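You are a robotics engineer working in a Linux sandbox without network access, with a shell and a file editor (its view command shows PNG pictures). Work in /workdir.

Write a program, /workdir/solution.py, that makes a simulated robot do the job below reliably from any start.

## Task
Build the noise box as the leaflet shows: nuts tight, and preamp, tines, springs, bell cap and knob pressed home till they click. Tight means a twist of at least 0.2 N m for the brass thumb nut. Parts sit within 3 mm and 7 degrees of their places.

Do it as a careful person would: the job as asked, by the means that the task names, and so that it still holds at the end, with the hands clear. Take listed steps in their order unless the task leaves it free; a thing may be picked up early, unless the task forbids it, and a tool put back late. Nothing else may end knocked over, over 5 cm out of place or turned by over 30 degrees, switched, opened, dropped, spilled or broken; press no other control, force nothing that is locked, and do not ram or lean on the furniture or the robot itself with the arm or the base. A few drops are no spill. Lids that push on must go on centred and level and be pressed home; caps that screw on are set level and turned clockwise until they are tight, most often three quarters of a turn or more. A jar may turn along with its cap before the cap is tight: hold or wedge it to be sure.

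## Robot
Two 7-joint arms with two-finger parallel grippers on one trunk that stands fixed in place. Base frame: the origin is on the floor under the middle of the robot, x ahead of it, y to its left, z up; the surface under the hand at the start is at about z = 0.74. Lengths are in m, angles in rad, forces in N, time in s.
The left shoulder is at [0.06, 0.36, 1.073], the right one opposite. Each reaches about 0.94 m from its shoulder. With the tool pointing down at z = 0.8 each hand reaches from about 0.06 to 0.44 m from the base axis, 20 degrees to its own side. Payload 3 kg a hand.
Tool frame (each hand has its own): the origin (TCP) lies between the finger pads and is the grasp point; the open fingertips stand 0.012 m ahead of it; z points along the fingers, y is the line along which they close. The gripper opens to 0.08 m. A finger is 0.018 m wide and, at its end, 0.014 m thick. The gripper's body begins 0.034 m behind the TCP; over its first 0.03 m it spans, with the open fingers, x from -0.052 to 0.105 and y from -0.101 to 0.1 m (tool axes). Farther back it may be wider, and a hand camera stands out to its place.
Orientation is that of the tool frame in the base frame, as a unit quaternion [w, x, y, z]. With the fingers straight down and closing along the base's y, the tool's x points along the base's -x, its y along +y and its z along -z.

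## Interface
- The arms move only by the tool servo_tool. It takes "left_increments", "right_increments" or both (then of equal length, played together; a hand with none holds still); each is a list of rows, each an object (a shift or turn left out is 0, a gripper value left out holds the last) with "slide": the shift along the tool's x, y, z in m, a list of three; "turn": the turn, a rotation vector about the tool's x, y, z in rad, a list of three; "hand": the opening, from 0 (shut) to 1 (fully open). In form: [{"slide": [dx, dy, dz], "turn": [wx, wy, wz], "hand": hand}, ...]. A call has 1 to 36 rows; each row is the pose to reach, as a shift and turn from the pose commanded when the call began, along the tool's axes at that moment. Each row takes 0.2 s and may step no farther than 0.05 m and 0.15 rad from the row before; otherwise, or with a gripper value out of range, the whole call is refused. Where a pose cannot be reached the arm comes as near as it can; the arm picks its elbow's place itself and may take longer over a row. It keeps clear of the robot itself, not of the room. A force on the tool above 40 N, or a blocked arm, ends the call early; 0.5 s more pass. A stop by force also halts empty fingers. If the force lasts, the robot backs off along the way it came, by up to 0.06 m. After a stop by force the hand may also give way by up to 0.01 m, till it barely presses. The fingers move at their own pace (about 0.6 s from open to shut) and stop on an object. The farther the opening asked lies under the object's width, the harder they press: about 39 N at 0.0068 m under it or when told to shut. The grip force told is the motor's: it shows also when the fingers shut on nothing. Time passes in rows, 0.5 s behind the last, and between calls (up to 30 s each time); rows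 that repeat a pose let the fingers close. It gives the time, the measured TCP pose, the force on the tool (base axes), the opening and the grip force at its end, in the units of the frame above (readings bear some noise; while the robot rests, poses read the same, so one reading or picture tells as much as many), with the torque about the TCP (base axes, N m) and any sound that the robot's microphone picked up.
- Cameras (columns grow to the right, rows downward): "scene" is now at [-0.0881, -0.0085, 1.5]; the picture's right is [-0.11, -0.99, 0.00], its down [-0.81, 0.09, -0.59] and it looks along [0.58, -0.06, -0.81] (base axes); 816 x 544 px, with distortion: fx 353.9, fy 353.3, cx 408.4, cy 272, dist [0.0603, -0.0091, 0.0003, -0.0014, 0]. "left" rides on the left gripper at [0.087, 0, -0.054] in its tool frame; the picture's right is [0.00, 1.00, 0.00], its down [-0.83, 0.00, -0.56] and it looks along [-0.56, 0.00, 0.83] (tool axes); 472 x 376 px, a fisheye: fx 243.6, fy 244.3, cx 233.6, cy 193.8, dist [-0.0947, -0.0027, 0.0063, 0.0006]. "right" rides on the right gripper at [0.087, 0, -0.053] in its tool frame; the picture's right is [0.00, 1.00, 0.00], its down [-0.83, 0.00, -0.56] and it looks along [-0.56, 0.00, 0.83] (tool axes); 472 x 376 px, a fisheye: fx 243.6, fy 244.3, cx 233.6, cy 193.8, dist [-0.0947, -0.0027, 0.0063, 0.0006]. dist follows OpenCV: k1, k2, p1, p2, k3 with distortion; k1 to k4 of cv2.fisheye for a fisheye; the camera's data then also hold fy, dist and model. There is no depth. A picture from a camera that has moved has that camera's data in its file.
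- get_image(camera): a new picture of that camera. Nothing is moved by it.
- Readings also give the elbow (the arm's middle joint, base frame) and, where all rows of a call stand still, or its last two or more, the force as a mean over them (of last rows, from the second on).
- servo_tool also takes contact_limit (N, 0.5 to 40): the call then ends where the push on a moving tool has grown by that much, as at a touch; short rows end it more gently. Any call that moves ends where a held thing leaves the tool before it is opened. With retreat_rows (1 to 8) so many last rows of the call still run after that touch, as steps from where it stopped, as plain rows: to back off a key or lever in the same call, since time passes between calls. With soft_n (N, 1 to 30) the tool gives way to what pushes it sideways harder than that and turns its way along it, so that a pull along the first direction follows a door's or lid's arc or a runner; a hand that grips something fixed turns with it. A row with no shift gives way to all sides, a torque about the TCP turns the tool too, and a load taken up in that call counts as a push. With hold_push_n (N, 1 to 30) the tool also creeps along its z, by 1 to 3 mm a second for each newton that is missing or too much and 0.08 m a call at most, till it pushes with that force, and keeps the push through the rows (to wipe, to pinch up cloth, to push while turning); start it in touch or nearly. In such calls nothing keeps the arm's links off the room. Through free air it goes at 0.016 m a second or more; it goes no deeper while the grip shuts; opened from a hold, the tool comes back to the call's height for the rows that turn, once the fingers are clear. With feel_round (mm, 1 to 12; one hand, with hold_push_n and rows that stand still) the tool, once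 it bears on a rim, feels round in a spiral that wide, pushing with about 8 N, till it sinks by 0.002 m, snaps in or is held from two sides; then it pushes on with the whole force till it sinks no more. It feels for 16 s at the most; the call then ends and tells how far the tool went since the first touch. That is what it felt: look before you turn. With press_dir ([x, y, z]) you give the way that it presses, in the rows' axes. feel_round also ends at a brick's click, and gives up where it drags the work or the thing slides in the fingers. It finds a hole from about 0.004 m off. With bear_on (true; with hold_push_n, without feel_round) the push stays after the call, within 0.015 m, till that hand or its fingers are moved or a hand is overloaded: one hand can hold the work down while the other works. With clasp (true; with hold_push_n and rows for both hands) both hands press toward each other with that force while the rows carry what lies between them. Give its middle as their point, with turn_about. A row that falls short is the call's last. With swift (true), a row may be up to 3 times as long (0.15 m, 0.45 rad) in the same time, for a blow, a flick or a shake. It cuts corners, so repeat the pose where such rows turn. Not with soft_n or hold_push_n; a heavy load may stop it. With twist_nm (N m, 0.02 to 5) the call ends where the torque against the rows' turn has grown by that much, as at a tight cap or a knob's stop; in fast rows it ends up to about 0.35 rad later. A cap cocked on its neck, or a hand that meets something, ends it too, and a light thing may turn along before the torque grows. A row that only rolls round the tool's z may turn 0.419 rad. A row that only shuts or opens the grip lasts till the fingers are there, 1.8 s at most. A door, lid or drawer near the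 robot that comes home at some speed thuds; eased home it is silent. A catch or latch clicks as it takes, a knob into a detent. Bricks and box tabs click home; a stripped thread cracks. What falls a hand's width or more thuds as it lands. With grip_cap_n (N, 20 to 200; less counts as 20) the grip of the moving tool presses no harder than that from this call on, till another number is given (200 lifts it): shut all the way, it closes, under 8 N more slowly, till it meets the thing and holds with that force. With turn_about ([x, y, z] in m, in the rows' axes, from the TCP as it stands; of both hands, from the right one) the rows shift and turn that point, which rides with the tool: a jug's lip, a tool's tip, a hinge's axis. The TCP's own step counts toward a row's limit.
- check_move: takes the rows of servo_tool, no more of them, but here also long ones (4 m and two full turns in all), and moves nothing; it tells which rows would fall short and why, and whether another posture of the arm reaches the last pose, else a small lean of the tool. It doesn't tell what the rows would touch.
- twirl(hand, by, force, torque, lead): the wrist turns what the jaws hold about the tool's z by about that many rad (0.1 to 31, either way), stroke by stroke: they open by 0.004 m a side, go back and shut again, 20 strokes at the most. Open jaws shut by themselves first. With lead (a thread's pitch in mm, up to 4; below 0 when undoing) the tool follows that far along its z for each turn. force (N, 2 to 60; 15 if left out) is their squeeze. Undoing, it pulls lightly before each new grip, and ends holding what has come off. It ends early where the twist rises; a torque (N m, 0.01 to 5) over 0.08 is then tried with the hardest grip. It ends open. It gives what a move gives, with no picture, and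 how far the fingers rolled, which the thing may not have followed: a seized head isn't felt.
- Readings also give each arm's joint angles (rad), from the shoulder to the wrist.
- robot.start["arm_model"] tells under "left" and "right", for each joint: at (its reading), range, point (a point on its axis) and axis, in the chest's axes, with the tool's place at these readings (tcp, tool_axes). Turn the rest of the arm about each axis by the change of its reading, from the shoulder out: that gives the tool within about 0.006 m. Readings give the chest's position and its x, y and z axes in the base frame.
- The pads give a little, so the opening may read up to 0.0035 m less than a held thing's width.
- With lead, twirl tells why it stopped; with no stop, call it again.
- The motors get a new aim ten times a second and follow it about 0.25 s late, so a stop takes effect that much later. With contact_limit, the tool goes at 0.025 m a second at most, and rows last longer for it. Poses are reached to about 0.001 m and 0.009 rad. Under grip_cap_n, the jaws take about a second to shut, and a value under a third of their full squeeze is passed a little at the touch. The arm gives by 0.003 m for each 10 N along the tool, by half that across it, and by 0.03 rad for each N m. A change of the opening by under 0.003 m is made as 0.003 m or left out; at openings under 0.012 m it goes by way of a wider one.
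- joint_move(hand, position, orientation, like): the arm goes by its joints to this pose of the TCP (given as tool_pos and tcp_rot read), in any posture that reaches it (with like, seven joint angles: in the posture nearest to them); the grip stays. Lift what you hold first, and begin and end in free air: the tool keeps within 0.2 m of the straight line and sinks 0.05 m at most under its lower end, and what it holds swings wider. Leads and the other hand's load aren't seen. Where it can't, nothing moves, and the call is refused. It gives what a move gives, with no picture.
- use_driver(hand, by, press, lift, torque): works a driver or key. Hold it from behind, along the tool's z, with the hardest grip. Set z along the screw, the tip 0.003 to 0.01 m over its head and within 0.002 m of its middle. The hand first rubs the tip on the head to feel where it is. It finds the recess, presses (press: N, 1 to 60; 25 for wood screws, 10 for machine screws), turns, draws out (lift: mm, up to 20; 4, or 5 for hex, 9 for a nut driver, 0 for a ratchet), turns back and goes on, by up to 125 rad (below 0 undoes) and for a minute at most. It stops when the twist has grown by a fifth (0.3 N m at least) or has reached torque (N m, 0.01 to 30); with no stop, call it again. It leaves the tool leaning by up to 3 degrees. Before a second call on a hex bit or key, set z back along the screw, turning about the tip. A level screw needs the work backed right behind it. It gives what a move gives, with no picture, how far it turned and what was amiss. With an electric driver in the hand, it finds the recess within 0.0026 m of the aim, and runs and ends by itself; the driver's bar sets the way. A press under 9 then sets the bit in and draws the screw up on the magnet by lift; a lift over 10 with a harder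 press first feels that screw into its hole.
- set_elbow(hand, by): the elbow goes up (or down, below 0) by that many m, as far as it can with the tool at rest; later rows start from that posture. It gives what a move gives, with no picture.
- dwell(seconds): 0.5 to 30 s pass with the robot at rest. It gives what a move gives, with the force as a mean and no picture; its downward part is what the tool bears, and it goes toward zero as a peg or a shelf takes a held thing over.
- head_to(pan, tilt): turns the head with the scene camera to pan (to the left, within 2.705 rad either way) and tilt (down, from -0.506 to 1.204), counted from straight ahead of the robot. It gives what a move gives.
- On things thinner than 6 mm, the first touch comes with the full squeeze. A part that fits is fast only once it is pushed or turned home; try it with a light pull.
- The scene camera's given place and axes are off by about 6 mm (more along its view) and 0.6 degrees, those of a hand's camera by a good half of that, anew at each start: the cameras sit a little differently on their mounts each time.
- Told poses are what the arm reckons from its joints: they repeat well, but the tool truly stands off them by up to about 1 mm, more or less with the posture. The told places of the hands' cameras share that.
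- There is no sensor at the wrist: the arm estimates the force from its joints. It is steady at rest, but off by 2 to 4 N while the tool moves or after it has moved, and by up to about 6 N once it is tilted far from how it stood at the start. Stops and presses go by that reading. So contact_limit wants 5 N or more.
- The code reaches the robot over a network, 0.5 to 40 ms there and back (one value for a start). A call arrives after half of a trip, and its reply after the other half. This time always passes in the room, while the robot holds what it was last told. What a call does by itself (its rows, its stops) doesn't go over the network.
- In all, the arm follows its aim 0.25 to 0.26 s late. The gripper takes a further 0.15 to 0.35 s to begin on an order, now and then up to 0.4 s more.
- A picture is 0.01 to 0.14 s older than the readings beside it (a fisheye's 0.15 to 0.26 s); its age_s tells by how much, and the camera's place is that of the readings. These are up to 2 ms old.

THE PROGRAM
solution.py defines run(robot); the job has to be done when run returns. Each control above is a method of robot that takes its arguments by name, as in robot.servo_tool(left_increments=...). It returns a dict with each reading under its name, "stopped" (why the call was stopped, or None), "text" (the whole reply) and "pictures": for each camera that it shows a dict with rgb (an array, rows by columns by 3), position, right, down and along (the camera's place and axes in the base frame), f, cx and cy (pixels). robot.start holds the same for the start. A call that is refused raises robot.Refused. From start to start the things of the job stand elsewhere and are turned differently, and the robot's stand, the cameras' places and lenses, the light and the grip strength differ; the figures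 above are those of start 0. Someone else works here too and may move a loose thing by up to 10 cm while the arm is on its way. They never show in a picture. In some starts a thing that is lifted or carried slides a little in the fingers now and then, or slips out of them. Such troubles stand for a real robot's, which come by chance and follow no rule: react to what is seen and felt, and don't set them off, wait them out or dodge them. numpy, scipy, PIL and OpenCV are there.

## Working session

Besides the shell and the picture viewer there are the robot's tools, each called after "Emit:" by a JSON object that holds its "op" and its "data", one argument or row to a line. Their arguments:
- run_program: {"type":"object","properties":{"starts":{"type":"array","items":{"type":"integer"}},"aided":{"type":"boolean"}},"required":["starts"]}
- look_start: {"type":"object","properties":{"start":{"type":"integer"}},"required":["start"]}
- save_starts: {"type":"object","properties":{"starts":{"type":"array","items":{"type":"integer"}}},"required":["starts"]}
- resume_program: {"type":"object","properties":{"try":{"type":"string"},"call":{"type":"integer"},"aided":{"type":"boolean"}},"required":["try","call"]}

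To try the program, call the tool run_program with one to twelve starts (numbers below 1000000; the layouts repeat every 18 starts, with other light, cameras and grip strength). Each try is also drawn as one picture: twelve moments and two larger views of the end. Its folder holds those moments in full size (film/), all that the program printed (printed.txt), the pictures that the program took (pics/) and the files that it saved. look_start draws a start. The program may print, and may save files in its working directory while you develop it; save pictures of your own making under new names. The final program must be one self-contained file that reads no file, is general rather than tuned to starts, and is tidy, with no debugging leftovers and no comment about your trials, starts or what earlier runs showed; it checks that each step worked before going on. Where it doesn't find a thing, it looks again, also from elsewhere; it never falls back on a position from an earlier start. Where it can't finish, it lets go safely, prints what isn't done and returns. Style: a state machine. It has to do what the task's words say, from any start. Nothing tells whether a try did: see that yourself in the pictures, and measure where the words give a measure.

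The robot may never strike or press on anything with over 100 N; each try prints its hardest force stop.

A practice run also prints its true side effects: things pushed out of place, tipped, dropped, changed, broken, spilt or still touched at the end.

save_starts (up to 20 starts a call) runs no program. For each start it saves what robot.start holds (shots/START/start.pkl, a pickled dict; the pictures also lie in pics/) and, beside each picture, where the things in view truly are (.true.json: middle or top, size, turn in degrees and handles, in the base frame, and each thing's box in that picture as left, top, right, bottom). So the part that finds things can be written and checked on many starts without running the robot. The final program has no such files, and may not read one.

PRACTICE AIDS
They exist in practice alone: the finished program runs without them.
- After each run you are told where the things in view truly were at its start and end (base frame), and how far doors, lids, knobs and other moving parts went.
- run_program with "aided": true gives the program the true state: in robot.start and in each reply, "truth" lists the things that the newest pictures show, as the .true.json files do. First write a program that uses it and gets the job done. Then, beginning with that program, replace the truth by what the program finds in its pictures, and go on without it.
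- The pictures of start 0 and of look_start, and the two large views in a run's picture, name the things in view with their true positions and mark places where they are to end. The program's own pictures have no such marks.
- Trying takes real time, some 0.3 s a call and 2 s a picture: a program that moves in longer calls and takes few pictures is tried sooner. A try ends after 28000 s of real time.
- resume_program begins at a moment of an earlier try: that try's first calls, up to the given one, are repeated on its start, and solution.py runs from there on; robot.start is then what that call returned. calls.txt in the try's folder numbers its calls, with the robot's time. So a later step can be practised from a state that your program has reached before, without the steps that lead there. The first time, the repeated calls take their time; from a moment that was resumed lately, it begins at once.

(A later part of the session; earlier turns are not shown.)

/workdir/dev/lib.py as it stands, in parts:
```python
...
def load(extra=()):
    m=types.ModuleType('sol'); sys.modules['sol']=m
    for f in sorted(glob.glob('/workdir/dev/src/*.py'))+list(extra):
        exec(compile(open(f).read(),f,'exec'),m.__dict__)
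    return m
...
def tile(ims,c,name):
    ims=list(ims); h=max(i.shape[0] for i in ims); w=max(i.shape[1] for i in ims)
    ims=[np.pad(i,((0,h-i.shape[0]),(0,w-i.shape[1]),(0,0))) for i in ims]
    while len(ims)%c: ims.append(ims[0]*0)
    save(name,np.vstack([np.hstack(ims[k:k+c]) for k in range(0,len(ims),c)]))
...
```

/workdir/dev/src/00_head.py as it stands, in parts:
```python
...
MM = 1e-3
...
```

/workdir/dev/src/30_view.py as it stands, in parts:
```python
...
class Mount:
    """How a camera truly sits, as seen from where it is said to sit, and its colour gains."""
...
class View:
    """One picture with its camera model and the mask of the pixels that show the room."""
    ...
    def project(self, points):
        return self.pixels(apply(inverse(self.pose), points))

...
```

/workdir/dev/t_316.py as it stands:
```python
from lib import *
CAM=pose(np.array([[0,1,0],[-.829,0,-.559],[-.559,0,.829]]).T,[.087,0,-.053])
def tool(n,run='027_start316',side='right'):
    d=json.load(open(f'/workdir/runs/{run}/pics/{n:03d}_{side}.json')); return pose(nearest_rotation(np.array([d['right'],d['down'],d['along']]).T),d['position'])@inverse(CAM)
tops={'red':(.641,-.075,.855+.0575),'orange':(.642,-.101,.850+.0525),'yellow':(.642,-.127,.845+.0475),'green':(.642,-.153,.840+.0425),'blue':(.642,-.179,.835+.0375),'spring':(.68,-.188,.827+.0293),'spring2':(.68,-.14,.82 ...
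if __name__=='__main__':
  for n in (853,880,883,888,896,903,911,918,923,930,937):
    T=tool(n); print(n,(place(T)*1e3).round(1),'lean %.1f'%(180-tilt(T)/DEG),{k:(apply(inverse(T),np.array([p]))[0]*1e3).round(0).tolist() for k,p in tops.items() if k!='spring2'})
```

Emit:
{"op": "run_program", "data": {
  "starts": [318,319,320,321,322,323,324,325,326,327,328,329]
}}

```text
start 318: the program ran to its end; ended at 1415 s after 914 calls; force stops 0; side effects: none; picture: runs/028_start318/film.png
truly, at the start (base frame, m): teal microphone puck middle [0.476, 0.092, 0.761], turned -102.0 degrees; block battery middle [0.326, 0.156, 0.757], turned -133.0 degrees; soundboard middle [0.601, 0.172, 0.777], turned -92.0 degrees; copper bell middle [0.348, -0.222, 0.758], turned -30.0 degrees; green preamp block middle [0.316, 0.071, 0.756], turned -26.0 degrees; brass thumb nut middle [0.473, 0.232, 0.756], turned 30.0 degrees; brass thumb nut middle [0.3, -0.347, 0.747], turned -173.0 degrees; brass thumb nut middle [0.329, -0.003, 0.756], turned -28.0 degrees; brass thumb nut middle [0.316, -0.474, 0.75], turned -72.0 degrees; coil spring middle [0.375, -0.424, 0.759], turned -143.0 degrees; coil spring middle [0.515, -0.383, 0.778], turned -89.0 degrees; coil spring middle [0.515, -0.441, 0.778], turned -89.0 degrees; red tine middle [0.597, -0.43, 0.809], turned -95.0 degrees; orange tine middle [0.597, -0.31, 0.804], turned -92.0 degrees; yellow tine middle [0.597, -0.51, 0.799], turned -89.0 degrees; green tine middle [0.597, -0.35, 0.794], turned -94.0 degrees
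truly, at the end (base frame, m): soundboard middle [0.527, -0.14, 0.81], turned -90.0 degrees; copper bell middle [0.489, -0.099, 0.813], turned 0.0 degrees; brass thumb nut middle [0.474, -0.038, 0.802], turned 2.0 degrees; brass thumb nut middle [0.58, -0.037, 0.802], turned -127.0 degrees; brass thumb nut middle [0.58, -0.243, 0.802], turned -100.0 degrees; brass thumb nut middle [0.474, -0.244, 0.802], turned -82.0 degrees; coil spring middle [0.575, -0.188, 0.827], turned -20.0 degrees; coil spring middle [0.575, -0.092, 0.827], turned -29.0 degrees; coil spring middle [0.575, -0.14, 0.827], turned -39.0 degrees; red tine middle [0.537, -0.075, 0.855], turned -24.0 degrees; orange tine middle [0.537, -0.101, 0.851], turned -29.0 degrees; yellow tine middle [0.537, -0.127, 0.845], turned 16.0 degrees; green tine middle [0.537, -0.153, 0.84], turned -34.0 degrees; blue tine middle [0.538, -0.179, 0.835], turned -92.0 degrees; purple tine middle [0.538, -0.205, 0.83], turned -89.0 degrees; white bell cap middle [0.489, -0.099, 0.832], turned -149.0 degrees
spring, set_down: it found no way there; nothing moved
knob, pick: it has moved
knob, locate: it is not where it was
The noise box is built.

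start 319: the program ran to its end; ended at 1479 s after 936 calls; force stops 0; side effects: none; picture: runs/028_start319/film.png
truly, at the start (base frame, m): teal microphone puck middle [0.435, 0.076, 0.761], turned -122.0 degrees; block battery middle [0.539, 0.201, 0.757], turned -29.0 degrees; soundboard middle [0.65, 0.128, 0.778], turned -91.0 degrees; copper bell middle [0.41, -0.387, 0.754], turned -114.0 degrees; green preamp block middle [0.539, 0.086, 0.758], turned -45.0 degrees; brass thumb nut middle [0.442, -0.226, 0.756], turned 31.0 degrees; brass thumb nut middle [0.436, 0.013, 0.756], turned -76.0 degrees; brass thumb nut middle [0.449, 0.132, 0.756], turned -104.0 degrees; brass thumb nut middle [0.398, -0.294, 0.747], turned 29.0 degrees; coil spring middle [0.614, -0.513, 0.759], turned 172.0 degrees; coil spring middle [0.615, -0.383, 0.778], turned -89.0 degrees; coil spring middle [0.615, -0.441, 0.778], turned -89.0 degrees; red tine middle [0.697, -0.43, 0.809], turned -95.0 degrees; orange tine middle [0.697, -0.31, 0.804], turned -92.0 degrees; yellow tine middle [0.697, -0.51, 0.799], turned -89.0 degrees; green tine middle [0.697, -0.35, 0.794], turned -94.0 degrees
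truly, at the end (base frame, m): soundboard middle [0.63, -0.141, 0.81], turned -89.0 degrees; copper bell middle [0.591, -0.101, 0.813], turned 86.0 degrees; brass thumb nut middle [0.685, -0.243, 0.802], turned 39.0 degrees; brass thumb nut middle [0.579, -0.245, 0.802], turned -140.0 degrees; brass thumb nut middle [0.575, -0.039, 0.802], turned -148.0 degrees; brass thumb nut middle [0.681, -0.037, 0.802], turned 69.0 degrees; coil spring middle [0.679, -0.188, 0.827], turned 29.0 degrees; coil spring middle [0.678, -0.14, 0.827], turned -51.0 degrees; coil spring middle [0.677, -0.092, 0.827], turned -31.0 degrees; red tine middle [0.639, -0.076, 0.855], turned -94.0 degrees; orange tine middle [0.639, -0.102, 0.85], turned -38.0 degrees; yellow tine middle [0.64, -0.128, 0.845], turned -78.0 degrees; green tine middle [0.641, -0.154, 0.84], turned -32.0 degrees; blue tine middle [0.641, -0.18, 0.835], turned -88.0 degrees; purple tine middle [0.642, -0.206, 0.83], turned -15.0 degrees; white bell cap middle [0.591, -0.1, 0.832], turned 135.0 degrees
The noise box is built.

start 320: the program ran to its end; ended at 1402 s after 907 calls; force stops 0; side effects: none; picture: runs/028_start320/film.png
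truly, at the start (base frame, m): teal microphone puck middle [0.396, 0.302, 0.761], turned -81.0 degrees; block battery middle [0.332, 0.01, 0.757], turned -174.0 degrees; soundboard middle [0.545, 0.247, 0.778], turned 107.0 degrees; copper bell middle [0.344, -0.369, 0.758], turned 47.0 degrees; green preamp block middle [0.394, 0.245, 0.758], turned -172.0 degrees; brass thumb nut middle [0.379, 0.153, 0.756], turned 119.0 degrees; brass thumb nut middle [0.677, -0.204, 0.747], turned -121.0 degrees; brass thumb nut middle [0.453, -0.356, 0.756], turned 176.0 degrees; brass thumb nut middle [0.72, -0.361, 0.747], turned -63.0 degrees; coil spring middle [0.678, -0.48, 0.749], turned -76.0 degrees; coil spring middle [0.515, -0.333, 0.778], turned -89.0 degrees; coil spring middle [0.515, -0.391, 0.778], turned -89.0 degrees; red tine middle [0.597, -0.38, 0.809], turned -95.0 degrees; orange tine middle [0.597, -0.26, 0.804], turned -92.0 degrees; yellow tine middle [0.597, -0.46, 0.799], turned -89.0 degrees; green tine middle [0.597, -0.3, 0.794], turned -94.0 degrees
truly, at the end (base frame, m): soundboard middle [0.53, -0.091, 0.81], turned -89.0 degrees; copper bell middle [0.491, -0.049, 0.813], turned 121.0 degrees; brass thumb nut middle [0.58, 0.014, 0.802], turned 87.0 degrees; brass thumb nut middle [0.585, -0.192, 0.802], turned 114.0 degrees; brass thumb nut middle [0.479, -0.195, 0.802], turned -164.0 degrees; brass thumb nut middle [0.474, 0.011, 0.802], turned -115.0 degrees; coil spring middle [0.577, -0.042, 0.827], turned 117.0 degrees; coil spring middle [0.578, -0.09, 0.827], turned -46.0 degrees; coil spring middle [0.579, -0.138, 0.827], turned -38.0 degrees; red tine middle [0.538, -0.025, 0.856], turned -91.0 degrees; orange tine middle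 [0.539, -0.051, 0.851], turned -85.0 degrees; yellow tine middle [0.54, -0.077, 0.845], turned -90.0 degrees; green tine middle [0.54, -0.103, 0.84], turned -16.0 degrees; blue tine middle [0.541, -0.129, 0.835], turned -87.0 degrees; purple tine middle [0.541, -0.155, 0.83], turned -33.0 degrees; white bell cap middle [0.491, -0.05, 0.832], turned -64.0 degrees
orange tine, carry: stopped in row 1 (right hand): the held thing left the tool; the commanded pose is now the measured one
orange tine, recover: it slipped out of the fingers
The noise box is built.

start 321: the program ran to its end; ended at 1373 s after 861 calls; force stops 0; side effects: none; picture: runs/028_start321/film.png
truly, at the start (base frame, m): teal microphone puck middle [0.302, -0.278, 0.761], turned 72.0 degrees; block battery middle [0.426, 0.112, 0.757], turned -174.0 degrees; soundboard middle [0.485, 0.223, 0.777], turned -179.0 degrees; copper bell middle [0.492, -0.502, 0.758], turned -63.0 degrees; green preamp block middle [0.282, -0.199, 0.758], turned -137.0 degrees; brass thumb nut middle [0.263, -0.017, 0.749], turned 80.0 degrees; brass thumb nut middle [0.396, -0.419, 0.756], turned -59.0 degrees; brass thumb nut middle [0.29, -0.337, 0.756], turned -148.0 degrees; brass thumb nut middle [0.287, 0.109, 0.756], turned -76.0 degrees; coil spring middle [0.349, -0.447, 0.759], turned 120.0 degrees; coil spring middle [0.465, -0.383, 0.778], turned -89.0 degrees; coil spring middle [0.465, -0.441, 0.778], turned -89.0 degrees; red tine middle [0.547, -0.43, 0.809], turned -95.0 degrees; orange tine middle [0.547, -0.31, 0.804], turned -92.0 degrees; yellow tine middle [0.547, -0.51, 0.799], turned -89.0 degrees; green tine middle [0.547, -0.35, 0.794], turned -94.0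 degrees
truly, at the end (base frame, m): soundboard middle [0.479, -0.141, 0.81], turned -88.0 degrees; copper bell middle [0.439, -0.1, 0.813], turned -52.0 degrees; brass thumb nut middle [0.529, -0.035, 0.802], turned 142.0 degrees; brass thumb nut middle [0.423, -0.039, 0.802], turned -21.0 degrees; brass thumb nut middle [0.535, -0.241, 0.802], turned -130.0 degrees; brass thumb nut middle [0.429, -0.244, 0.802], turned -130.0 degrees; coil spring middle [0.529, -0.187, 0.827], turned -155.0 degrees; coil spring middle [0.526, -0.091, 0.827], turned -17.0 degrees; coil spring middle [0.527, -0.139, 0.827], turned -38.0 degrees; red tine middle [0.487, -0.075, 0.856], turned -90.0 degrees; orange tine middle [0.489, -0.101, 0.851], turned -29.0 degrees; yellow tine middle [0.489, -0.127, 0.845], turned 19.0 degrees; green tine middle [0.49, -0.153, 0.84], turned -25.0 degrees; blue tine middle [0.491, -0.179, 0.836], turned -91.0 degrees; purple tine middle [0.491, -0.205, 0.83], turned -85.0 degrees; white bell cap middle [0.44, -0.1, 0.832], turned 177.0 degrees
battery, pick: it has moved
battery, locate: it is not where it was
The noise box is built.

start 322: the program ran to its end; ended at 1361 s after 865 calls; force stops 0; side effects: none; picture: runs/028_start322/film.png
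truly, at the start (base frame, m): teal microphone puck middle [0.293, -0.032, 0.761], turned 152.0 degrees; block battery middle [0.257, 0.209, 0.753], turned -71.0 degrees; soundboard middle [0.517, 0.246, 0.778], turned 92.0 degrees; copper bell middle [0.258, -0.213, 0.754], turned 106.0 degrees; green preamp block middle [0.378, 0.143, 0.758], turned -152.0 degrees; brass thumb nut middle [0.649, -0.03, 0.747], turned -137.0 degrees; brass thumb nut middle [0.309, -0.383, 0.756], turned 174.0 degrees; brass thumb nut middle [0.257, 0.094, 0.747], turned -159.0 degrees; brass thumb nut middle [0.409, -0.327, 0.756], turned -16.0 degrees; coil spring middle [0.637, 0.043, 0.749], turned -148.0 degrees; coil spring middle [0.465, -0.333, 0.778], turned -89.0 degrees; coil spring middle [0.465, -0.391, 0.778], turned -89.0 degrees; red tine middle [0.547, -0.38, 0.809], turned -95.0 degrees; orange tine middle [0.547, -0.26, 0.804], turned -92.0 degrees; yellow tine middle [0.547, -0.46, 0.799], turned -89.0 degrees; green tine middle [0.547, -0.3, 0.794], turned -94.0 degrees
truly, at the end (base frame, m): soundboard middle [0.478, -0.091, 0.81], turned -89.0 degrees; copper bell middle [0.44, -0.05, 0.813], turned -84.0 degrees; brass thumb nut middle [0.424, 0.012, 0.802], turned -102.0 degrees; brass thumb nut middle [0.426, -0.194, 0.802], turned 128.0 degrees; brass thumb nut middle [0.53, 0.013, 0.802], turned 105.0 degrees; brass thumb nut middle [0.532, -0.193, 0.802], turned -61.0 degrees; coil spring middle [0.525, -0.042, 0.827], turned 88.0 degrees; coil spring middle [0.526, -0.09, 0.827], turned -26.0 degrees; coil spring middle [0.526, -0.138, 0.827], turned -36.0 degrees; red tine middle [0.487, -0.026, 0.855], turned -29.0 degrees; orange tine middle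 [0.487, -0.052, 0.85], turned -30.0 degrees; yellow tine middle [0.488, -0.078, 0.845], turned -66.0 degrees; green tine middle [0.488, -0.104, 0.84], turned -96.0 degrees; blue tine middle [0.488, -0.13, 0.835], turned -67.0 degrees; purple tine middle [0.489, -0.156, 0.83], turned -27.0 degrees; white bell cap middle [0.439, -0.049, 0.832], turned 46.0 degrees
thumb nut, carry: the right arm finds no way
The noise box is built.

start 323: the program ran to its end; ended at 1423 s after 903 calls; force stops 0; side effects: none; picture: runs/028_start323/film.png
truly, at the start (base frame, m): teal microphone puck middle [0.523, 0.274, 0.761], turned -51.0 degrees; block battery middle [0.542, 0.12, 0.757], turned 177.0 degrees; soundboard middle [0.665, 0.278, 0.777], turned -94.0 degrees; copper bell middle [0.738, -0.539, 0.749], turned -178.0 degrees; green preamp block middle [0.426, 0.207, 0.758], turned 35.0 degrees; brass thumb nut middle [0.413, 0.156, 0.749], turned -180.0 degrees; brass thumb nut middle [0.417, -0.176, 0.751], turned 56.0 degrees; brass thumb nut middle [0.411, -0.3, 0.747], turned 57.0 degrees; brass thumb nut middle [0.457, -0.334, 0.756], turned -76.0 degrees; coil spring middle [0.624, -0.469, 0.758], turned -79.0 degrees; coil spring middle [0.615, -0.333, 0.778], turned -89.0 degrees; coil spring middle [0.615, -0.391, 0.778], turned -89.0 degrees; red tine middle [0.697, -0.38, 0.809], turned -95.0 degrees; orange tine middle [0.697, -0.26, 0.804], turned -92.0 degrees; yellow tine middle [0.697, -0.46, 0.799], turned -89.0 degrees; green tine middle [0.697, -0.3, 0.794], turned -94.0 degrees
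truly, at the end (base frame, m): soundboard middle [0.629, -0.09, 0.81], turned -89.0 degrees; copper bell middle [0.59, -0.048, 0.813], turned 136.0 degrees; brass thumb nut middle [0.577, -0.193, 0.802], turned 28.0 degrees; brass thumb nut middle [0.683, -0.192, 0.802], turned 134.0 degrees; brass thumb nut middle [0.681, 0.014, 0.802], turned 112.0 degrees; brass thumb nut middle [0.575, 0.013, 0.802], turned -105.0 degrees; coil spring middle [0.676, -0.041, 0.827], turned 9.0 degrees; coil spring middle [0.677, -0.137, 0.827], turned -54.0 degrees; coil spring middle [0.677, -0.089, 0.827], turned -25.0 degrees; red tine middle [0.638, -0.025, 0.855], turned -91.0 degrees; orange tine middle [0.638, -0.051, 0.851], turned -33.0 degrees; yellow tine middle [0.638, -0.077, 0.846], turned 28.0 degrees; green tine middle [0.639, -0.103, 0.84], turned -19.0 degrees; blue tine middle [0.639, -0.129, 0.835], turned -81.0 degrees; purple tine middle [0.64, -0.155, 0.831], turned -21.0 degrees; white bell cap middle [0.59, -0.048, 0.832], turned -50.0 degrees
yellow tine, carry: stopped in row 2 (right hand): the held thing left the tool; the commanded pose is now the measured one
yellow tine, recover: it slipped out of the fingers
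The noise box is built.

start 324: the program ran to its end; ended at 1382 s after 853 calls; force stops 0; side effects: none; picture: runs/028_start324/film.png
truly, at the start (base frame, m): teal microphone puck middle [0.29, 0.179, 0.761], turned 25.0 degrees; block battery middle [0.318, 0.125, 0.757], turned -5.0 degrees; soundboard middle [0.526, 0.152, 0.776], turned 161.0 degrees; copper bell middle [0.376, -0.413, 0.758], turned 14.0 degrees; green preamp block middle [0.28, -0.034, 0.758], turned 116.0 degrees; brass thumb nut middle [0.285, -0.204, 0.756], turned -92.0 degrees; brass thumb nut middle [0.622, -0.058, 0.747], turned 118.0 degrees; brass thumb nut middle [0.289, -0.411, 0.756], turned 64.0 degrees; brass thumb nut middle [0.312, -0.364, 0.756], turned -102.0 degrees; coil spring middle [0.633, -0.252, 0.75], turned 131.0 degrees; coil spring middle [0.465, -0.383, 0.778], turned -89.0 degrees; coil spring middle [0.465, -0.441, 0.778], turned -89.0 degrees; red tine middle [0.547, -0.43, 0.809], turned -95.0 degrees; orange tine middle [0.547, -0.31, 0.804], turned -92.0 degrees; yellow tine middle [0.547, -0.51, 0.799], turned -89.0 degrees; green tine middle [0.547, -0.35, 0.794], turned -94.0 degrees
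truly, at the end (base frame, m): soundboard middle [0.479, -0.139, 0.81], turned -88.0 degrees; copper bell middle [0.439, -0.098, 0.813], turned -140.0 degrees; brass thumb nut middle [0.529, -0.035, 0.802], turned -115.0 degrees; brass thumb nut middle [0.423, -0.037, 0.802], turned 149.0 degrees; brass thumb nut middle [0.428, -0.243, 0.802], turned 21.0 degrees; brass thumb nut middle [0.534, -0.241, 0.802], turned -106.0 degrees; coil spring middle [0.525, -0.089, 0.827], turned -171.0 degrees; coil spring middle [0.527, -0.137, 0.827], turned -41.0 degrees; coil spring middle [0.528, -0.185, 0.827], turned -44.0 degrees; red tine middle [0.487, -0.074, 0.855], turned -94.0 degrees; orange tine middle [0.488, -0.1, 0.85], turned -24.0 degrees; yellow tine middle [0.488, -0.126, 0.845], turned -2.0 degrees; green tine middle [0.489, -0.152, 0.84], turned -22.0 degrees; blue tine middle [0.49, -0.178, 0.835], turned -86.0 degrees; purple tine middle [0.491, -0.203, 0.83], turned -88.0 degrees; white bell cap middle [0.439, -0.098, 0.832], turned -98.0 degrees
The noise box is built.

start 325: the program ran to its end; ended at 1405 s after 881 calls; force stops 0; side effects: none; picture: runs/028_start325/film.png
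truly, at the start (base frame, m): teal microphone puck middle [0.444, -0.166, 0.761], turned 106.0 degrees; block battery middle [0.541, 0.089, 0.757], turned -6.0 degrees; soundboard middle [0.65, 0.078, 0.778], turned -91.0 degrees; copper bell middle [0.452, -0.43, 0.758], turned -37.0 degrees; green preamp block middle [0.428, -0.036, 0.758], turned -59.0 degrees; brass thumb nut middle [0.466, 0.196, 0.756], turned 162.0 degrees; brass thumb nut middle [0.791, -0.118, 0.747], turned 35.0 degrees; brass thumb nut middle [0.418, 0.071, 0.752], turned -163.0 degrees; brass thumb nut middle [0.754, -0.355, 0.749], turned -159.0 degrees; coil spring middle [0.72, -0.633, 0.749], turned 101.0 degrees; coil spring middle [0.615, -0.433, 0.778], turned -89.0 degrees; coil spring middle [0.615, -0.491, 0.778], turned -89.0 degrees; red tine middle [0.697, -0.48, 0.809], turned -95.0 degrees; orange tine middle [0.697, -0.36, 0.804], turned -92.0 degrees; yellow tine middle [0.697, -0.56, 0.799], turned -89.0 degrees; green tine middle [0.697, -0.4, 0.794], turned -94.0 degrees
truly, at the end (base frame, m): soundboard middle [0.628, -0.19, 0.81], turned -90.0 degrees; copper bell middle [0.589, -0.148, 0.813], turned -148.0 degrees; brass thumb nut middle [0.575, -0.293, 0.802], turned 80.0 degrees; brass thumb nut middle [0.681, -0.292, 0.802], turned -31.0 degrees; brass thumb nut middle [0.68, -0.086, 0.802], turned -77.0 degrees; brass thumb nut middle [0.574, -0.087, 0.802], turned 109.0 degrees; coil spring middle [0.676, -0.141, 0.827], turned 171.0 degrees; coil spring middle [0.676, -0.237, 0.827], turned -62.0 degrees; coil spring middle [0.676, -0.189, 0.827], turned -33.0 degrees; red tine middle [0.638, -0.125, 0.855], turned -97.0 degrees; orange tine middle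 [0.638, -0.151, 0.85], turned -101.0 degrees; yellow tine middle [0.638, -0.177, 0.845], turned -60.0 degrees; green tine middle [0.638, -0.202, 0.84], turned -19.0 degrees; blue tine middle [0.638, -0.229, 0.835], turned -87.0 degrees; purple tine middle [0.638, -0.255, 0.83], turned -87.0 degrees; white bell cap middle [0.59, -0.148, 0.832], turned -7.0 degrees
thumb nut, pick: it has moved
thumb nut, locate: it is not where it was
The noise box is built.

start 326: the program ran to its end; ended at 1670 s after 1054 calls; force stops 0; side effects: none; picture: runs/028_start326/film.png
truly, at the start (base frame, m): teal microphone puck middle [0.4, 0.088, 0.761], turned -93.0 degrees; block battery middle [0.468, 0.294, 0.757], turned -30.0 degrees; soundboard middle [0.612, 0.232, 0.778], turned 107.0 degrees; copper bell middle [0.389, -0.288, 0.758], turned -121.0 degrees; green preamp block middle [0.396, -0.094, 0.758], turned 30.0 degrees; brass thumb nut middle [0.382, -0.017, 0.756], turned 86.0 degrees; brass thumb nut middle [0.363, -0.158, 0.752], turned 89.0 degrees; brass thumb nut middle [0.728, -0.257, 0.747], turned 146.0 degrees; brass thumb nut middle [0.454, -0.394, 0.756], turned -12.0 degrees; coil spring middle [0.656, -0.522, 0.749], turned -106.0 degrees; coil spring middle [0.565, -0.333, 0.778], turned -89.0 degrees; coil spring middle [0.565, -0.391, 0.778], turned -89.0 degrees; red tine middle [0.647, -0.38, 0.809], turned -95.0 degrees; orange tine middle [0.647, -0.26, 0.804], turned -92.0 degrees; yellow tine middle [0.647, -0.46, 0.799], turned -89.0 degrees; green tine middle [0.647, -0.3, 0.794], turned -94.0 degrees
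truly, at the end (base frame, m): soundboard middle [0.581, -0.091, 0.81], turned -89.0 degrees; copper bell middle [0.542, -0.05, 0.813], turned 83.0 degrees; brass thumb nut middle [0.529, -0.195, 0.802], turned 55.0 degrees; brass thumb nut middle [0.632, 0.013, 0.802], turned 151.0 degrees; brass thumb nut middle [0.526, 0.011, 0.802], turned 62.0 degrees; brass thumb nut middle [0.635, -0.193, 0.802], turned 12.0 degrees; coil spring middle [0.63, -0.139, 0.827], turned -106.0 degrees; coil spring middle [0.628, -0.043, 0.827], turned -57.0 degrees; coil spring middle [0.629, -0.091, 0.827], turned -25.0 degrees; red tine middle [0.59, -0.026, 0.855], turned -79.0 degrees; orange tine middle [0.591, -0.052, 0.85], turned -85.0 degrees; yellow tine middle [0.591, -0.078, 0.845], turned -76.0 degrees; green tine middle [0.591, -0.104, 0.84], turned -19.0 degrees; blue tine middle [0.592, -0.13, 0.836], turned -91.0 degrees; purple tine middle [0.592, -0.156, 0.83], turned -42.0 degrees; white bell cap middle [0.543, -0.05, 0.832], turned 179.0 degrees
thumb nut, carry: stopped (right hand): the held thing left the tool; the commanded pose is now the measured one
thumb nut, recover: it slipped out of the fingers
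spring, set_down: stopped (right hand): the held thing left the tool; the commanded pose is now the measured one
spring, recover: it slipped out of the fingers
The noise box is built.

start 327: the program ran to its end; ended at 2147 s after 1411 calls; force stops 0; side effects: none; picture: runs/028_start327/film.png
truly, at the start (base frame, m): teal microphone puck middle [0.446, 0.256, 0.761], turned -173.0 degrees; block battery middle [0.433, 0.202, 0.757], turned -171.0 degrees; soundboard middle [0.635, 0.201, 0.778], turned -117.0 degrees; copper bell middle [0.73, -0.214, 0.749], turned 41.0 degrees; green preamp block middle [0.382, 0.045, 0.758], turned 83.0 degrees; brass thumb nut middle [0.366, -0.078, 0.751], turned 150.0 degrees; brass thumb nut middle [0.461, -0.332, 0.756], turned -22.0 degrees; brass thumb nut middle [0.364, -0.234, 0.749], turned 43.0 degrees; brass thumb nut middle [0.366, -0.309, 0.749], turned -20.0 degrees; coil spring middle [0.474, -0.525, 0.759], turned -24.0 degrees; coil spring middle [0.565, -0.383, 0.778], turned -89.0 degrees; coil spring middle [0.565, -0.441, 0.778], turned -89.0 degrees; red tine middle [0.647, -0.43, 0.809], turned -95.0 degrees; orange tine middle [0.647, -0.31, 0.804], turned -92.0 degrees; yellow tine middle [0.647, -0.51, 0.799], turned -89.0 degrees; green tine middle [0.647, -0.35, 0.794], turned -94.0 degrees
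truly, at the end (base frame, m): soundboard middle [0.583, -0.154, 0.81], turned -93.0 degrees; copper bell middle [0.548, -0.11, 0.813], turned -2.0 degrees; brass thumb nut middle [0.642, -0.053, 0.802], turned -88.0 degrees; brass thumb nut middle [0.536, -0.048, 0.802], turned 15.0 degrees; brass thumb nut middle [0.525, -0.253, 0.802], turned 81.0 degrees; brass thumb nut middle [0.631, -0.259, 0.802], turned 82.0 degrees; coil spring middle [0.629, -0.205, 0.827], turned 131.0 degrees; coil spring middle [0.631, -0.157, 0.827], turned -42.0 degrees; coil spring middle [0.634, -0.109, 0.827], turned -19.0 degrees; red tine middle [0.597, -0.09, 0.856], turned -93.0 degrees; orange tine middle [0.595, -0.116, 0.85], turned -47.0 degrees; yellow tine middle [0.594, -0.142, 0.846], turned -89.0 degrees; green tine middle [0.593, -0.168, 0.84], turned -21.0 degrees; blue tine middle [0.591, -0.194, 0.836], turned -88.0 degrees; purple tine middle [0.59, -0.22, 0.83], turned -14.0 degrees; white bell cap middle [0.548, -0.11, 0.832], turned 84.0 degrees
battery, pick: stopped in row 3 (left hand): the held thing left the tool; the commanded pose is now the measured one
battery, recover: it slipped out of the fingers
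microphone puck, locate: it found no way there; nothing moved
thumb nut, locate: it found no way there; nothing moved
thumb nut, tighten: the fingers missed the nut
The noise box is built.

start 328: the program ran to its end; ended at 1422 s after 894 calls; force stops 0; side effects: none; picture: runs/028_start328/film.png
truly, at the start (base frame, m): teal microphone puck middle [0.462, -0.092, 0.757], turned 180.0 degrees; block battery middle [0.495, 0.092, 0.757], turned 176.0 degrees; soundboard middle [0.7, 0.078, 0.778], turned -91.0 degrees; copper bell middle [0.516, -0.55, 0.758], turned 137.0 degrees; green preamp block middle [0.57, 0.174, 0.758], turned 113.0 degrees; brass thumb nut middle [0.815, -0.237, 0.747], turned -176.0 degrees; brass thumb nut middle [0.583, 0.063, 0.756], turned 67.0 degrees; brass thumb nut middle [0.492, -0.257, 0.756], turned -157.0 degrees; brass thumb nut middle [0.813, -0.424, 0.747], turned 162.0 degrees; coil spring middle [0.442, -0.497, 0.749], turned 75.0 degrees; coil spring middle [0.665, -0.433, 0.778], turned -89.0 degrees; coil spring middle [0.665, -0.491, 0.778], turned -89.0 degrees; red tine middle [0.747, -0.48, 0.809], turned -95.0 degrees; orange tine middle [0.747, -0.36, 0.804], turned -92.0 degrees; yellow tine middle [0.747, -0.56, 0.799], turned -89.0 degrees; green tine middle [0.747, -0.4, 0.794], turned -94.0 degrees
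truly, at the end (base frame, m): soundboard middle [0.681, -0.192, 0.81], turned -89.0 degrees; copper bell middle [0.642, -0.151, 0.813], turned 169.0 degrees; brass thumb nut middle [0.626, -0.089, 0.802], turned 97.0 degrees; brass thumb nut middle [0.63, -0.295, 0.802], turned -15.0 degrees; brass thumb nut middle [0.732, -0.087, 0.802], turned -130.0 degrees; brass thumb nut middle [0.736, -0.293, 0.802], turned 21.0 degrees; coil spring middle [0.73, -0.239, 0.827], turned -118.0 degrees; coil spring middle [0.728, -0.143, 0.827], turned -43.0 degrees; coil spring middle [0.729, -0.191, 0.827], turned -47.0 degrees; red tine middle [0.69, -0.126, 0.856], turned -90.0 degrees; orange tine middle [0.691, -0.152, 0.85], turned -20.0 degrees; yellow tine middle [0.691, -0.178, 0.845], turned -1.0 degrees; green tine middle [0.691, -0.204, 0.841], turned -25.0 degrees; blue tine middle [0.692, -0.23, 0.835], turned -69.0 degrees; purple tine middle [0.692, -0.257, 0.83], turned -17.0 degrees; white bell cap middle [0.643, -0.15, 0.832], turned -41.0 degrees
The noise box is built.

start 329: the program ran to its end; ended at 1675 s after 1082 calls; force stops 0; side effects: none; picture: runs/028_start329/film.png
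truly, at the start (base frame, m): teal microphone puck middle [0.253, 0.199, 0.752], turned 91.0 degrees; block battery middle [0.314, 0.241, 0.757], turned 67.0 degrees; soundboard middle [0.483, 0.266, 0.778], turned 67.0 degrees; copper bell middle [0.293, -0.467, 0.758], turned 130.0 degrees; green preamp block middle [0.27, -0.036, 0.757], turned -62.0 degrees; brass thumb nut middle [0.441, -0.281, 0.756], turned 72.0 degrees; brass thumb nut middle [0.25, -0.325, 0.747], turned 150.0 degrees; brass thumb nut middle [0.298, -0.379, 0.756], turned -5.0 degrees; brass thumb nut middle [0.265, -0.117, 0.749], turned 23.0 degrees; coil spring middle [0.294, -0.196, 0.759], turned 17.0 degrees; coil spring middle [0.465, -0.333, 0.778], turned -89.0 degrees; coil spring middle [0.465, -0.391, 0.778], turned -89.0 degrees; red tine middle [0.547, -0.38, 0.809], turned -95.0 degrees; orange tine middle [0.547, -0.26, 0.804], turned -92.0 degrees; yellow tine middle [0.547, -0.46, 0.799], turned -89.0 degrees; green tine middle [0.547, -0.3, 0.794], turned -94.0 degrees
truly, at the end (base frame, m): soundboard middle [0.481, -0.09, 0.81], turned -89.0 degrees; copper bell middle [0.442, -0.048, 0.813], turned -149.0 degrees; brass thumb nut middle [0.426, 0.013, 0.802], turned 143.0 degrees; brass thumb nut middle [0.532, 0.014, 0.802], turned -149.0 degrees; brass thumb nut middle [0.536, -0.192, 0.802], turned -8.0 degrees; brass thumb nut middle [0.43, -0.193, 0.802], turned -72.0 degrees; coil spring middle [0.53, -0.137, 0.827], turned -68.0 degrees; coil spring middle [0.529, -0.089, 0.827], turned -48.0 degrees; coil spring middle [0.528, -0.041, 0.827], turned -33.0 degrees; red tine middle [0.49, -0.024, 0.856], turned -20.0 degrees; orange tine middle [0.49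, -0.05, 0.85], turned -32.0 degrees; yellow tine middle [0.491, -0.076, 0.845], turned -83.0 degrees; green tine middle [0.491, -0.102, 0.84], turned -31.0 degrees; blue tine middle [0.492, -0.128, 0.835], turned -83.0 degrees; purple tine middle [0.492, -0.154, 0.83], turned 17.0 degrees; white bell cap middle [0.442, -0.048, 0.832], turned 75.0 degrees
purple tine, insert: it does not go in
purple tine, insert: it does not go in
purple tine, insert: it does not go in
purple tine, insert: it does not go in
purple tine, insert: it does not go in
purple tine, insert: it does not go in
purple tine, insert: it does not go in
purple tine, insert: it does not go in
purple tine, insert: it does not go in
purple tine, locate: it is not where it was
purple tine, carry: it found no way there; nothing moved
purple tine, carry: it found no way there; nothing moved
purple tine, carry: it found no way there; nothing moved
bell, pick: it found no way there; nothing moved
The noise box is built.
```

```bash
cd /workdir && export OMP_NUM_THREADS=1 OPENBLAS_NUM_THREADS=1 && cat dev/t_check.py && python dev/t_check.py 028 "{318:(0.527,-0.14),319:(0.63,-0.141),320:(0.53,-0.091),321:(0.479,-0.141),322:(0.478,-0.091),323:(0.629,-0.09),324:(0.479,-0.139),325:(0.628,-0.19),326:(0.581,-0.091),327:(0.583,-0.154),328:(0.681,-0.192),329:(0.481,-0.09)}"; ls runs/028_start327
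```

```text
from t_316 import *
# per try: the last picture into the open case with its three parts, and the last look at the finished box
def vw(f):
    d=json.load(open(f[:-3]+'json')); d['rgb']=cv2.imread(f)[...,::-1]; return View(d,Mount()),d['rgb']
def top(v,rgb,c,z,f=1.6):
    y,x=np.meshgrid(np.arange(130,-130,-1/f)*MM,np.arange(85,-85,-1/f)*MM); P=np.dstack([c[0]+x,c[1]+y,0*x+z]); px=v.project(P).astype(np.float32)
    return cv2.remap(np.ascontiguousarray(rgb),px,None,cv2.INTER_CUBIC)
run=sys.argv[1]; C=eval(sys.argv[2]); ims=[]; ends=[]
for s,c in C.items():
    F=sorted((f for f in glob.glob(f'/workdir/runs/{run}_start{s}/pics/*.png') if 'scene' not in f),key=lambda f:int(os.path.basename(f).split('_')[0])); best=(0,None)
    for f in F[24:90]:
        v,rgb=vw(f); im=top(v,rgb,c,.778); bal=(im*v.mount.gain).astype(np.float32)
        a=[likeness(bal[y0:y1,x0:x1],p).mean() for p,(y0,y1,x0,x1) in (('green',(105,165,95,135)),('teal',(100,150,185,230)),('yellow',(100,128,270,335)))]
        m=np.prod(a)**(1/3)
        if m>best[0]: best=(m,im,os.path.basename(f))
    im=best[1].copy(); cv2.putText(im,f'{s} {best[2][:-4]}',(4,16),0,.55,(255,255,0),2); ims.append(im)
    e=cv2.imread(f'/workdir/runs/{run}_start{s}/film.png')[600:,:640,::-1]
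    L=sorted(glob.glob(f'/workdir/runs/{run}_start{s}/film/*.png'))[-1]; e=cv2.imread(L)[...,::-1]
    v,rgb=vw(F[-1]); e=big(rgb[40:290,70:400][::-1,::-1],1.26).copy(); cv2.putText(e,str(s),(4,16),0,.55,(255,255,0),2); ends.append(e)
tile(ims,4,'a.png'); tile(ends,4,'b.png')
calls.txt
film
film.png
pics
printed.txt
solution.py
```

View /workdir/tmp/a.png

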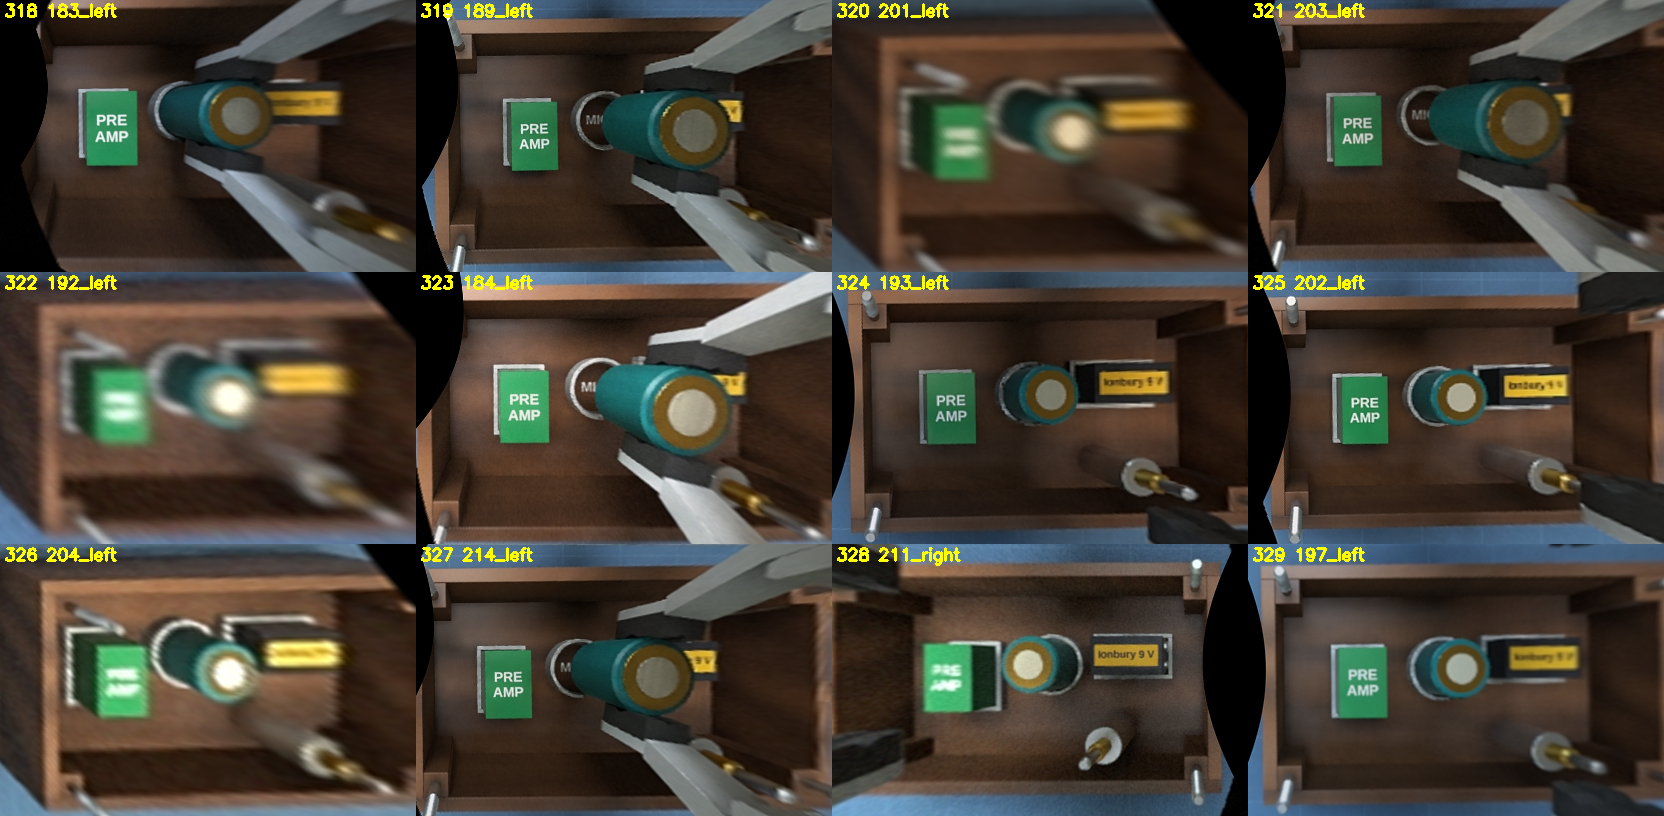

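View /workdir/tmp/b.png

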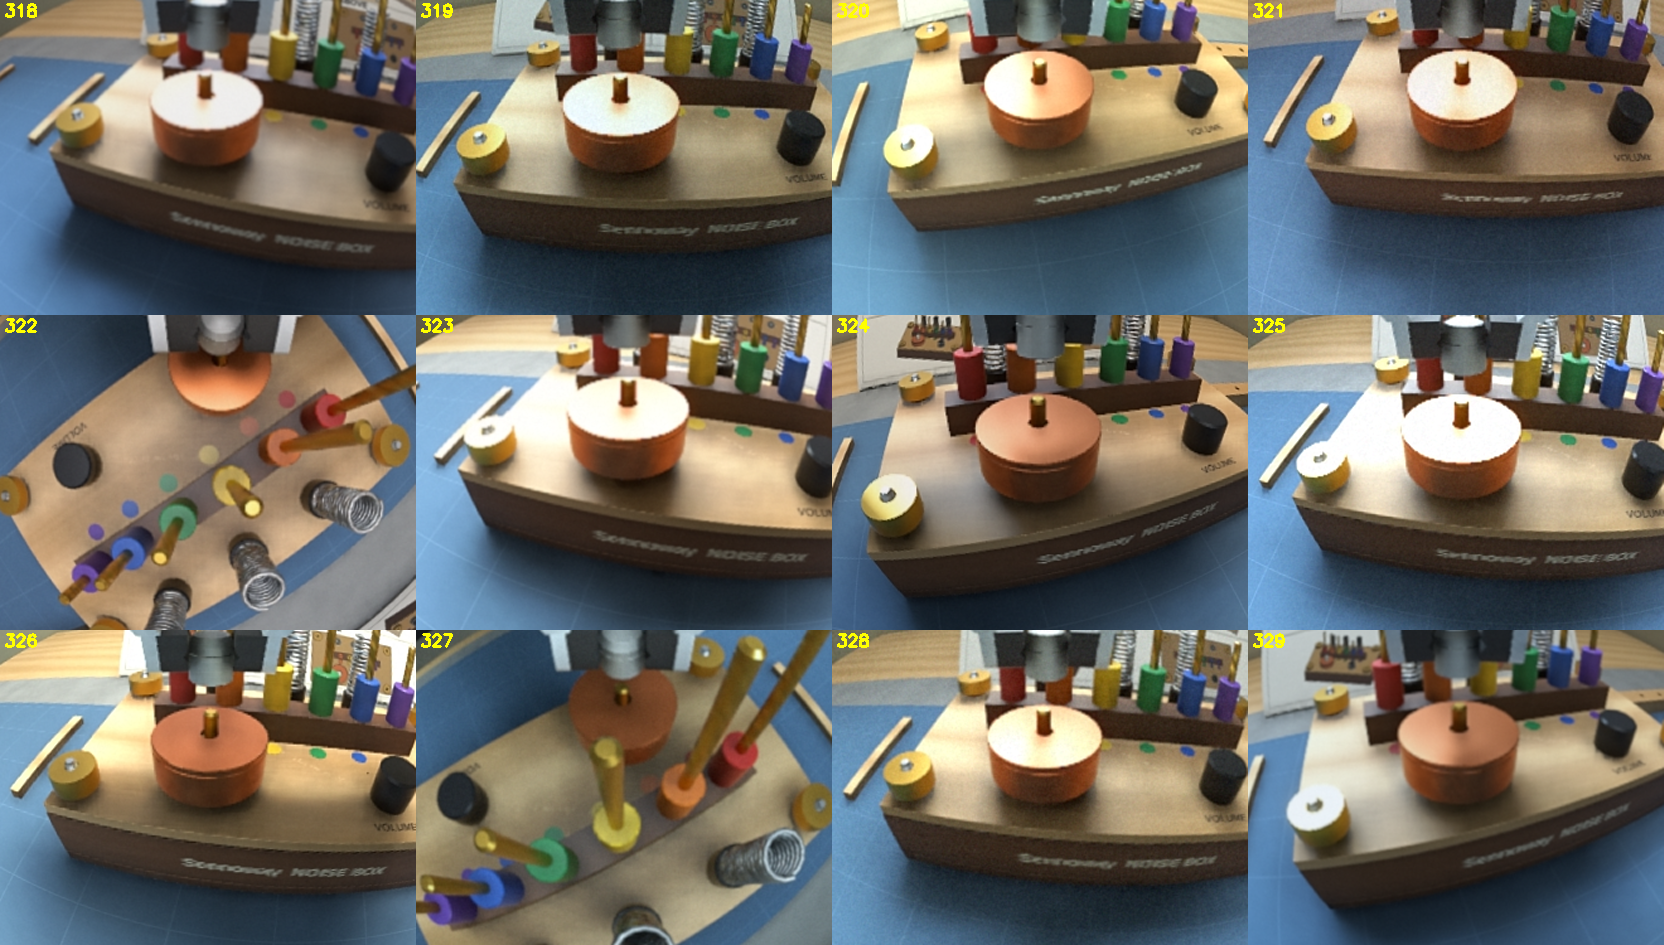

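View /workdir/runs/028_start327/film.png

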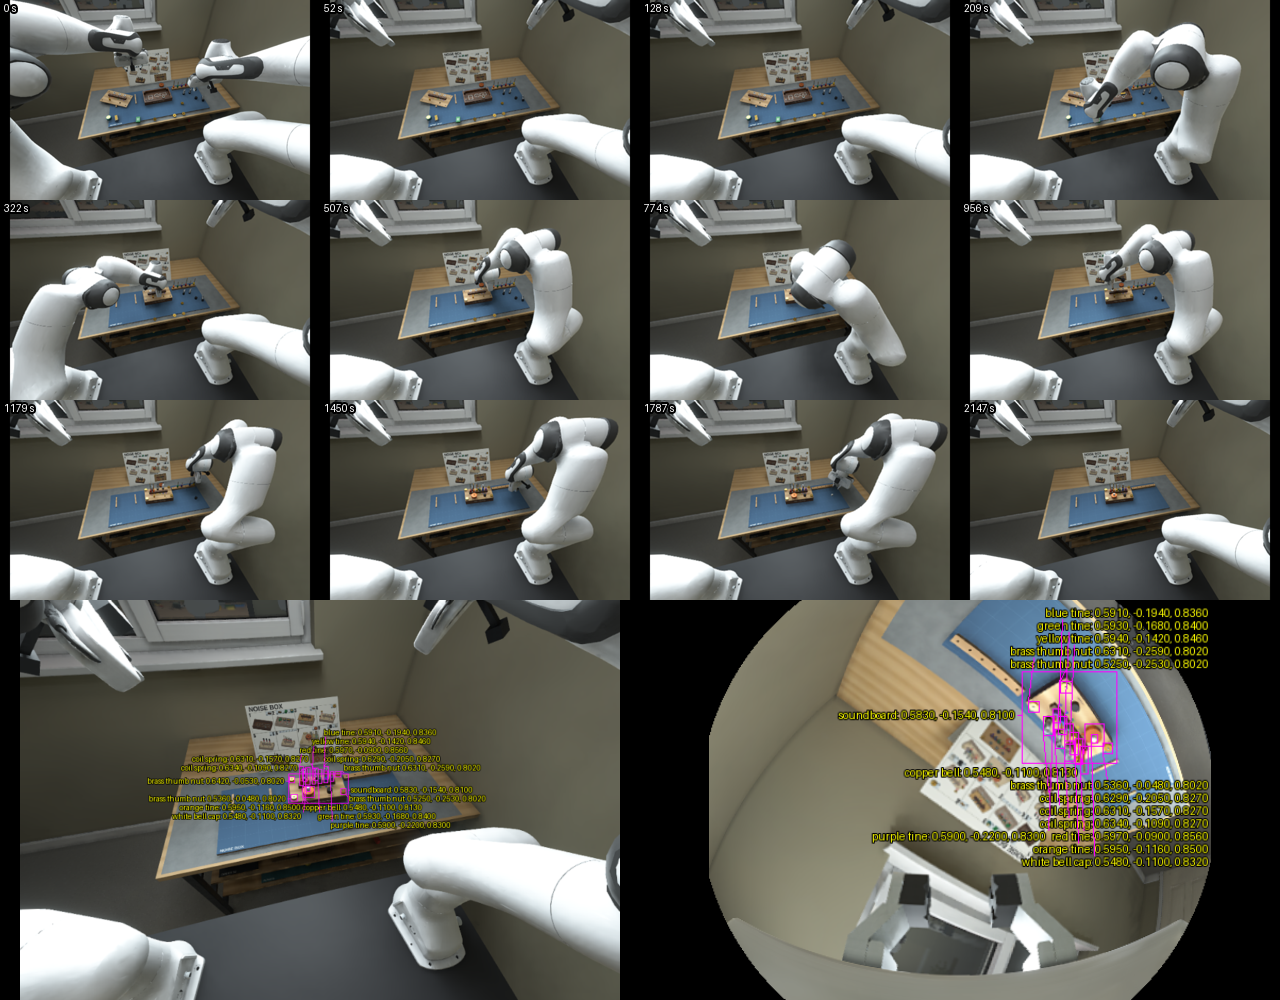

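```bash
cd /workdir && export OMP_NUM_THREADS=1 OPENBLAS_NUM_THREADS=1 && cat > dev/t_check2.py <<'EOF'
from t_316 import *
def vw(f):
    d=json.load(open(f[:-3]+'json')); d['rgb']=cv2.imread(f)[...,::-1]; return View(d,Mount()),d['rgb']
def top(v,rgb,c,z,f=1.6):
    y,x=np.meshgrid(np.arange(130,-130,-1/f)*MM,np.arange(85,-85,-1/f)*MM); P=np.dstack([c[0]+x,c[1]+y,0*x+z]); px=v.project(P).astype(np.float32)
    return cv2.remap(np.ascontiguousarray(rgb),px,None,cv2.INTER_CUBIC)
C={318:(0.527,-0.14,183),319:(0.63,-0.141,189),321:(0.479,-0.141,203),323:(0.629,-0.09,184),327:(0.580,-0.141,214)}
ims=[]
for s,c in C.items():
    F=sorted((f for f in glob.glob(f'/workdir/runs/028_start{s}/pics/*.png') if 'scene' not in f),key=lambda f:int(os.path.basename(f).split('_')[0]))
    F=[f for f in F if int(os.path.basename(f).split('_')[0])>c[2]][:4]
    for f in F:
        v,rgb=vw(f); im=top(v,rgb,c,.778).copy(); cv2.putText(im,f'{s} {os.path.basename(f)[:-4]}',(4,16),0,.55,(255,255,0),2); ims.append(im)
tile(ims,4,'a.png')
EOF
python dev/t_check2.py; head -c 1500 runs/028_start327/calls.txt; for s in $(seq 318 329); do echo $s $(grep -c -i -E "click|snap" runs/028_start$s/calls.txt) $(grep -c "torque grew" runs/028_start$s/calls.txt); done
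```

```text
1 2.1 s joint_move
2 4.5 s joint_move
3 5.6 s dwell
4 5.6 s get_image
5 7.8 s joint_move
6 8.8 s dwell
7 8.8 s get_image
8 10.5 s joint_move
9 11.5 s dwell
10 11.5 s get_image
11 13.9 s joint_move
12 14.9 s dwell
13 14.9 s get_image
14 17.5 s joint_move
15 18.5 s dwell
16 18.6 s get_image
17 20.9 s joint_move
18 21.9 s dwell
19 21.9 s get_image
20 23.6 s joint_move
21 24.6 s dwell
22 24.6 s get_image
23 26.2 s servo_tool
24 28.4 s joint_move
25 29.1 s servo_tool
26 30.1 s dwell
27 30.1 s get_image
28 30.9 s servo_tool
29 32.8 s joint_move
30 34.7 s joint_move
31 35.6 s servo_tool
32 36.7 s dwell
33 36.7 s get_image
34 38.6 s joint_move
35 39.6 s dwell
36 39.6 s get_image
37 42.1 s joint_move
38 43.1 s dwell
39 43.1 s get_image
40 44.7 s joint_move
41 45.7 s dwell
42 45.7 s get_image
43 52.3 s joint_move
44 54.3 s joint_move
45 55.3 s dwell
46 55.3 s get_image
47 57.1 s joint_move
48 58.1 s dwell
49 58.1 s get_image
50 60.5 s joint_move
51 61.5 s dwell
52 61.6 s get_image
53 62.9 s joint_move
54 63.9 s dwell
55 63.9 s get_image
56 66.0 s joint_move
57 67.0 s dwell
58 67.0 s get_image
59 70.9 s joint_move
60 71.9 s dwell
61 71.9 s get_image
62 73.7 s joint_move
63 74.7 s dwell
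64 74.7 s get_image
65 76.6 s joint_move
66 77.6 s dwell
67 77.6 s get_image
68 81.4 s joint_move
69 82.4 s dwell
70 82.4 s get_image
71 84.9 s joint_move
72 85.8 s servo_tool
73 86.8 s dwell
74 86.8 s get_image
75 87.7 s servo_tool
76 90.2 s joint_move
77 90.9 s servo_tool
78 91.9 s dwell
79 91.9 s get_i318 0 0
319 0 0
320 0 0
321 0 0
322 0 0
323 0 0
324 0 0
325 0 0
326 0 0
327 0 0
328 0 0
329 0 0
```

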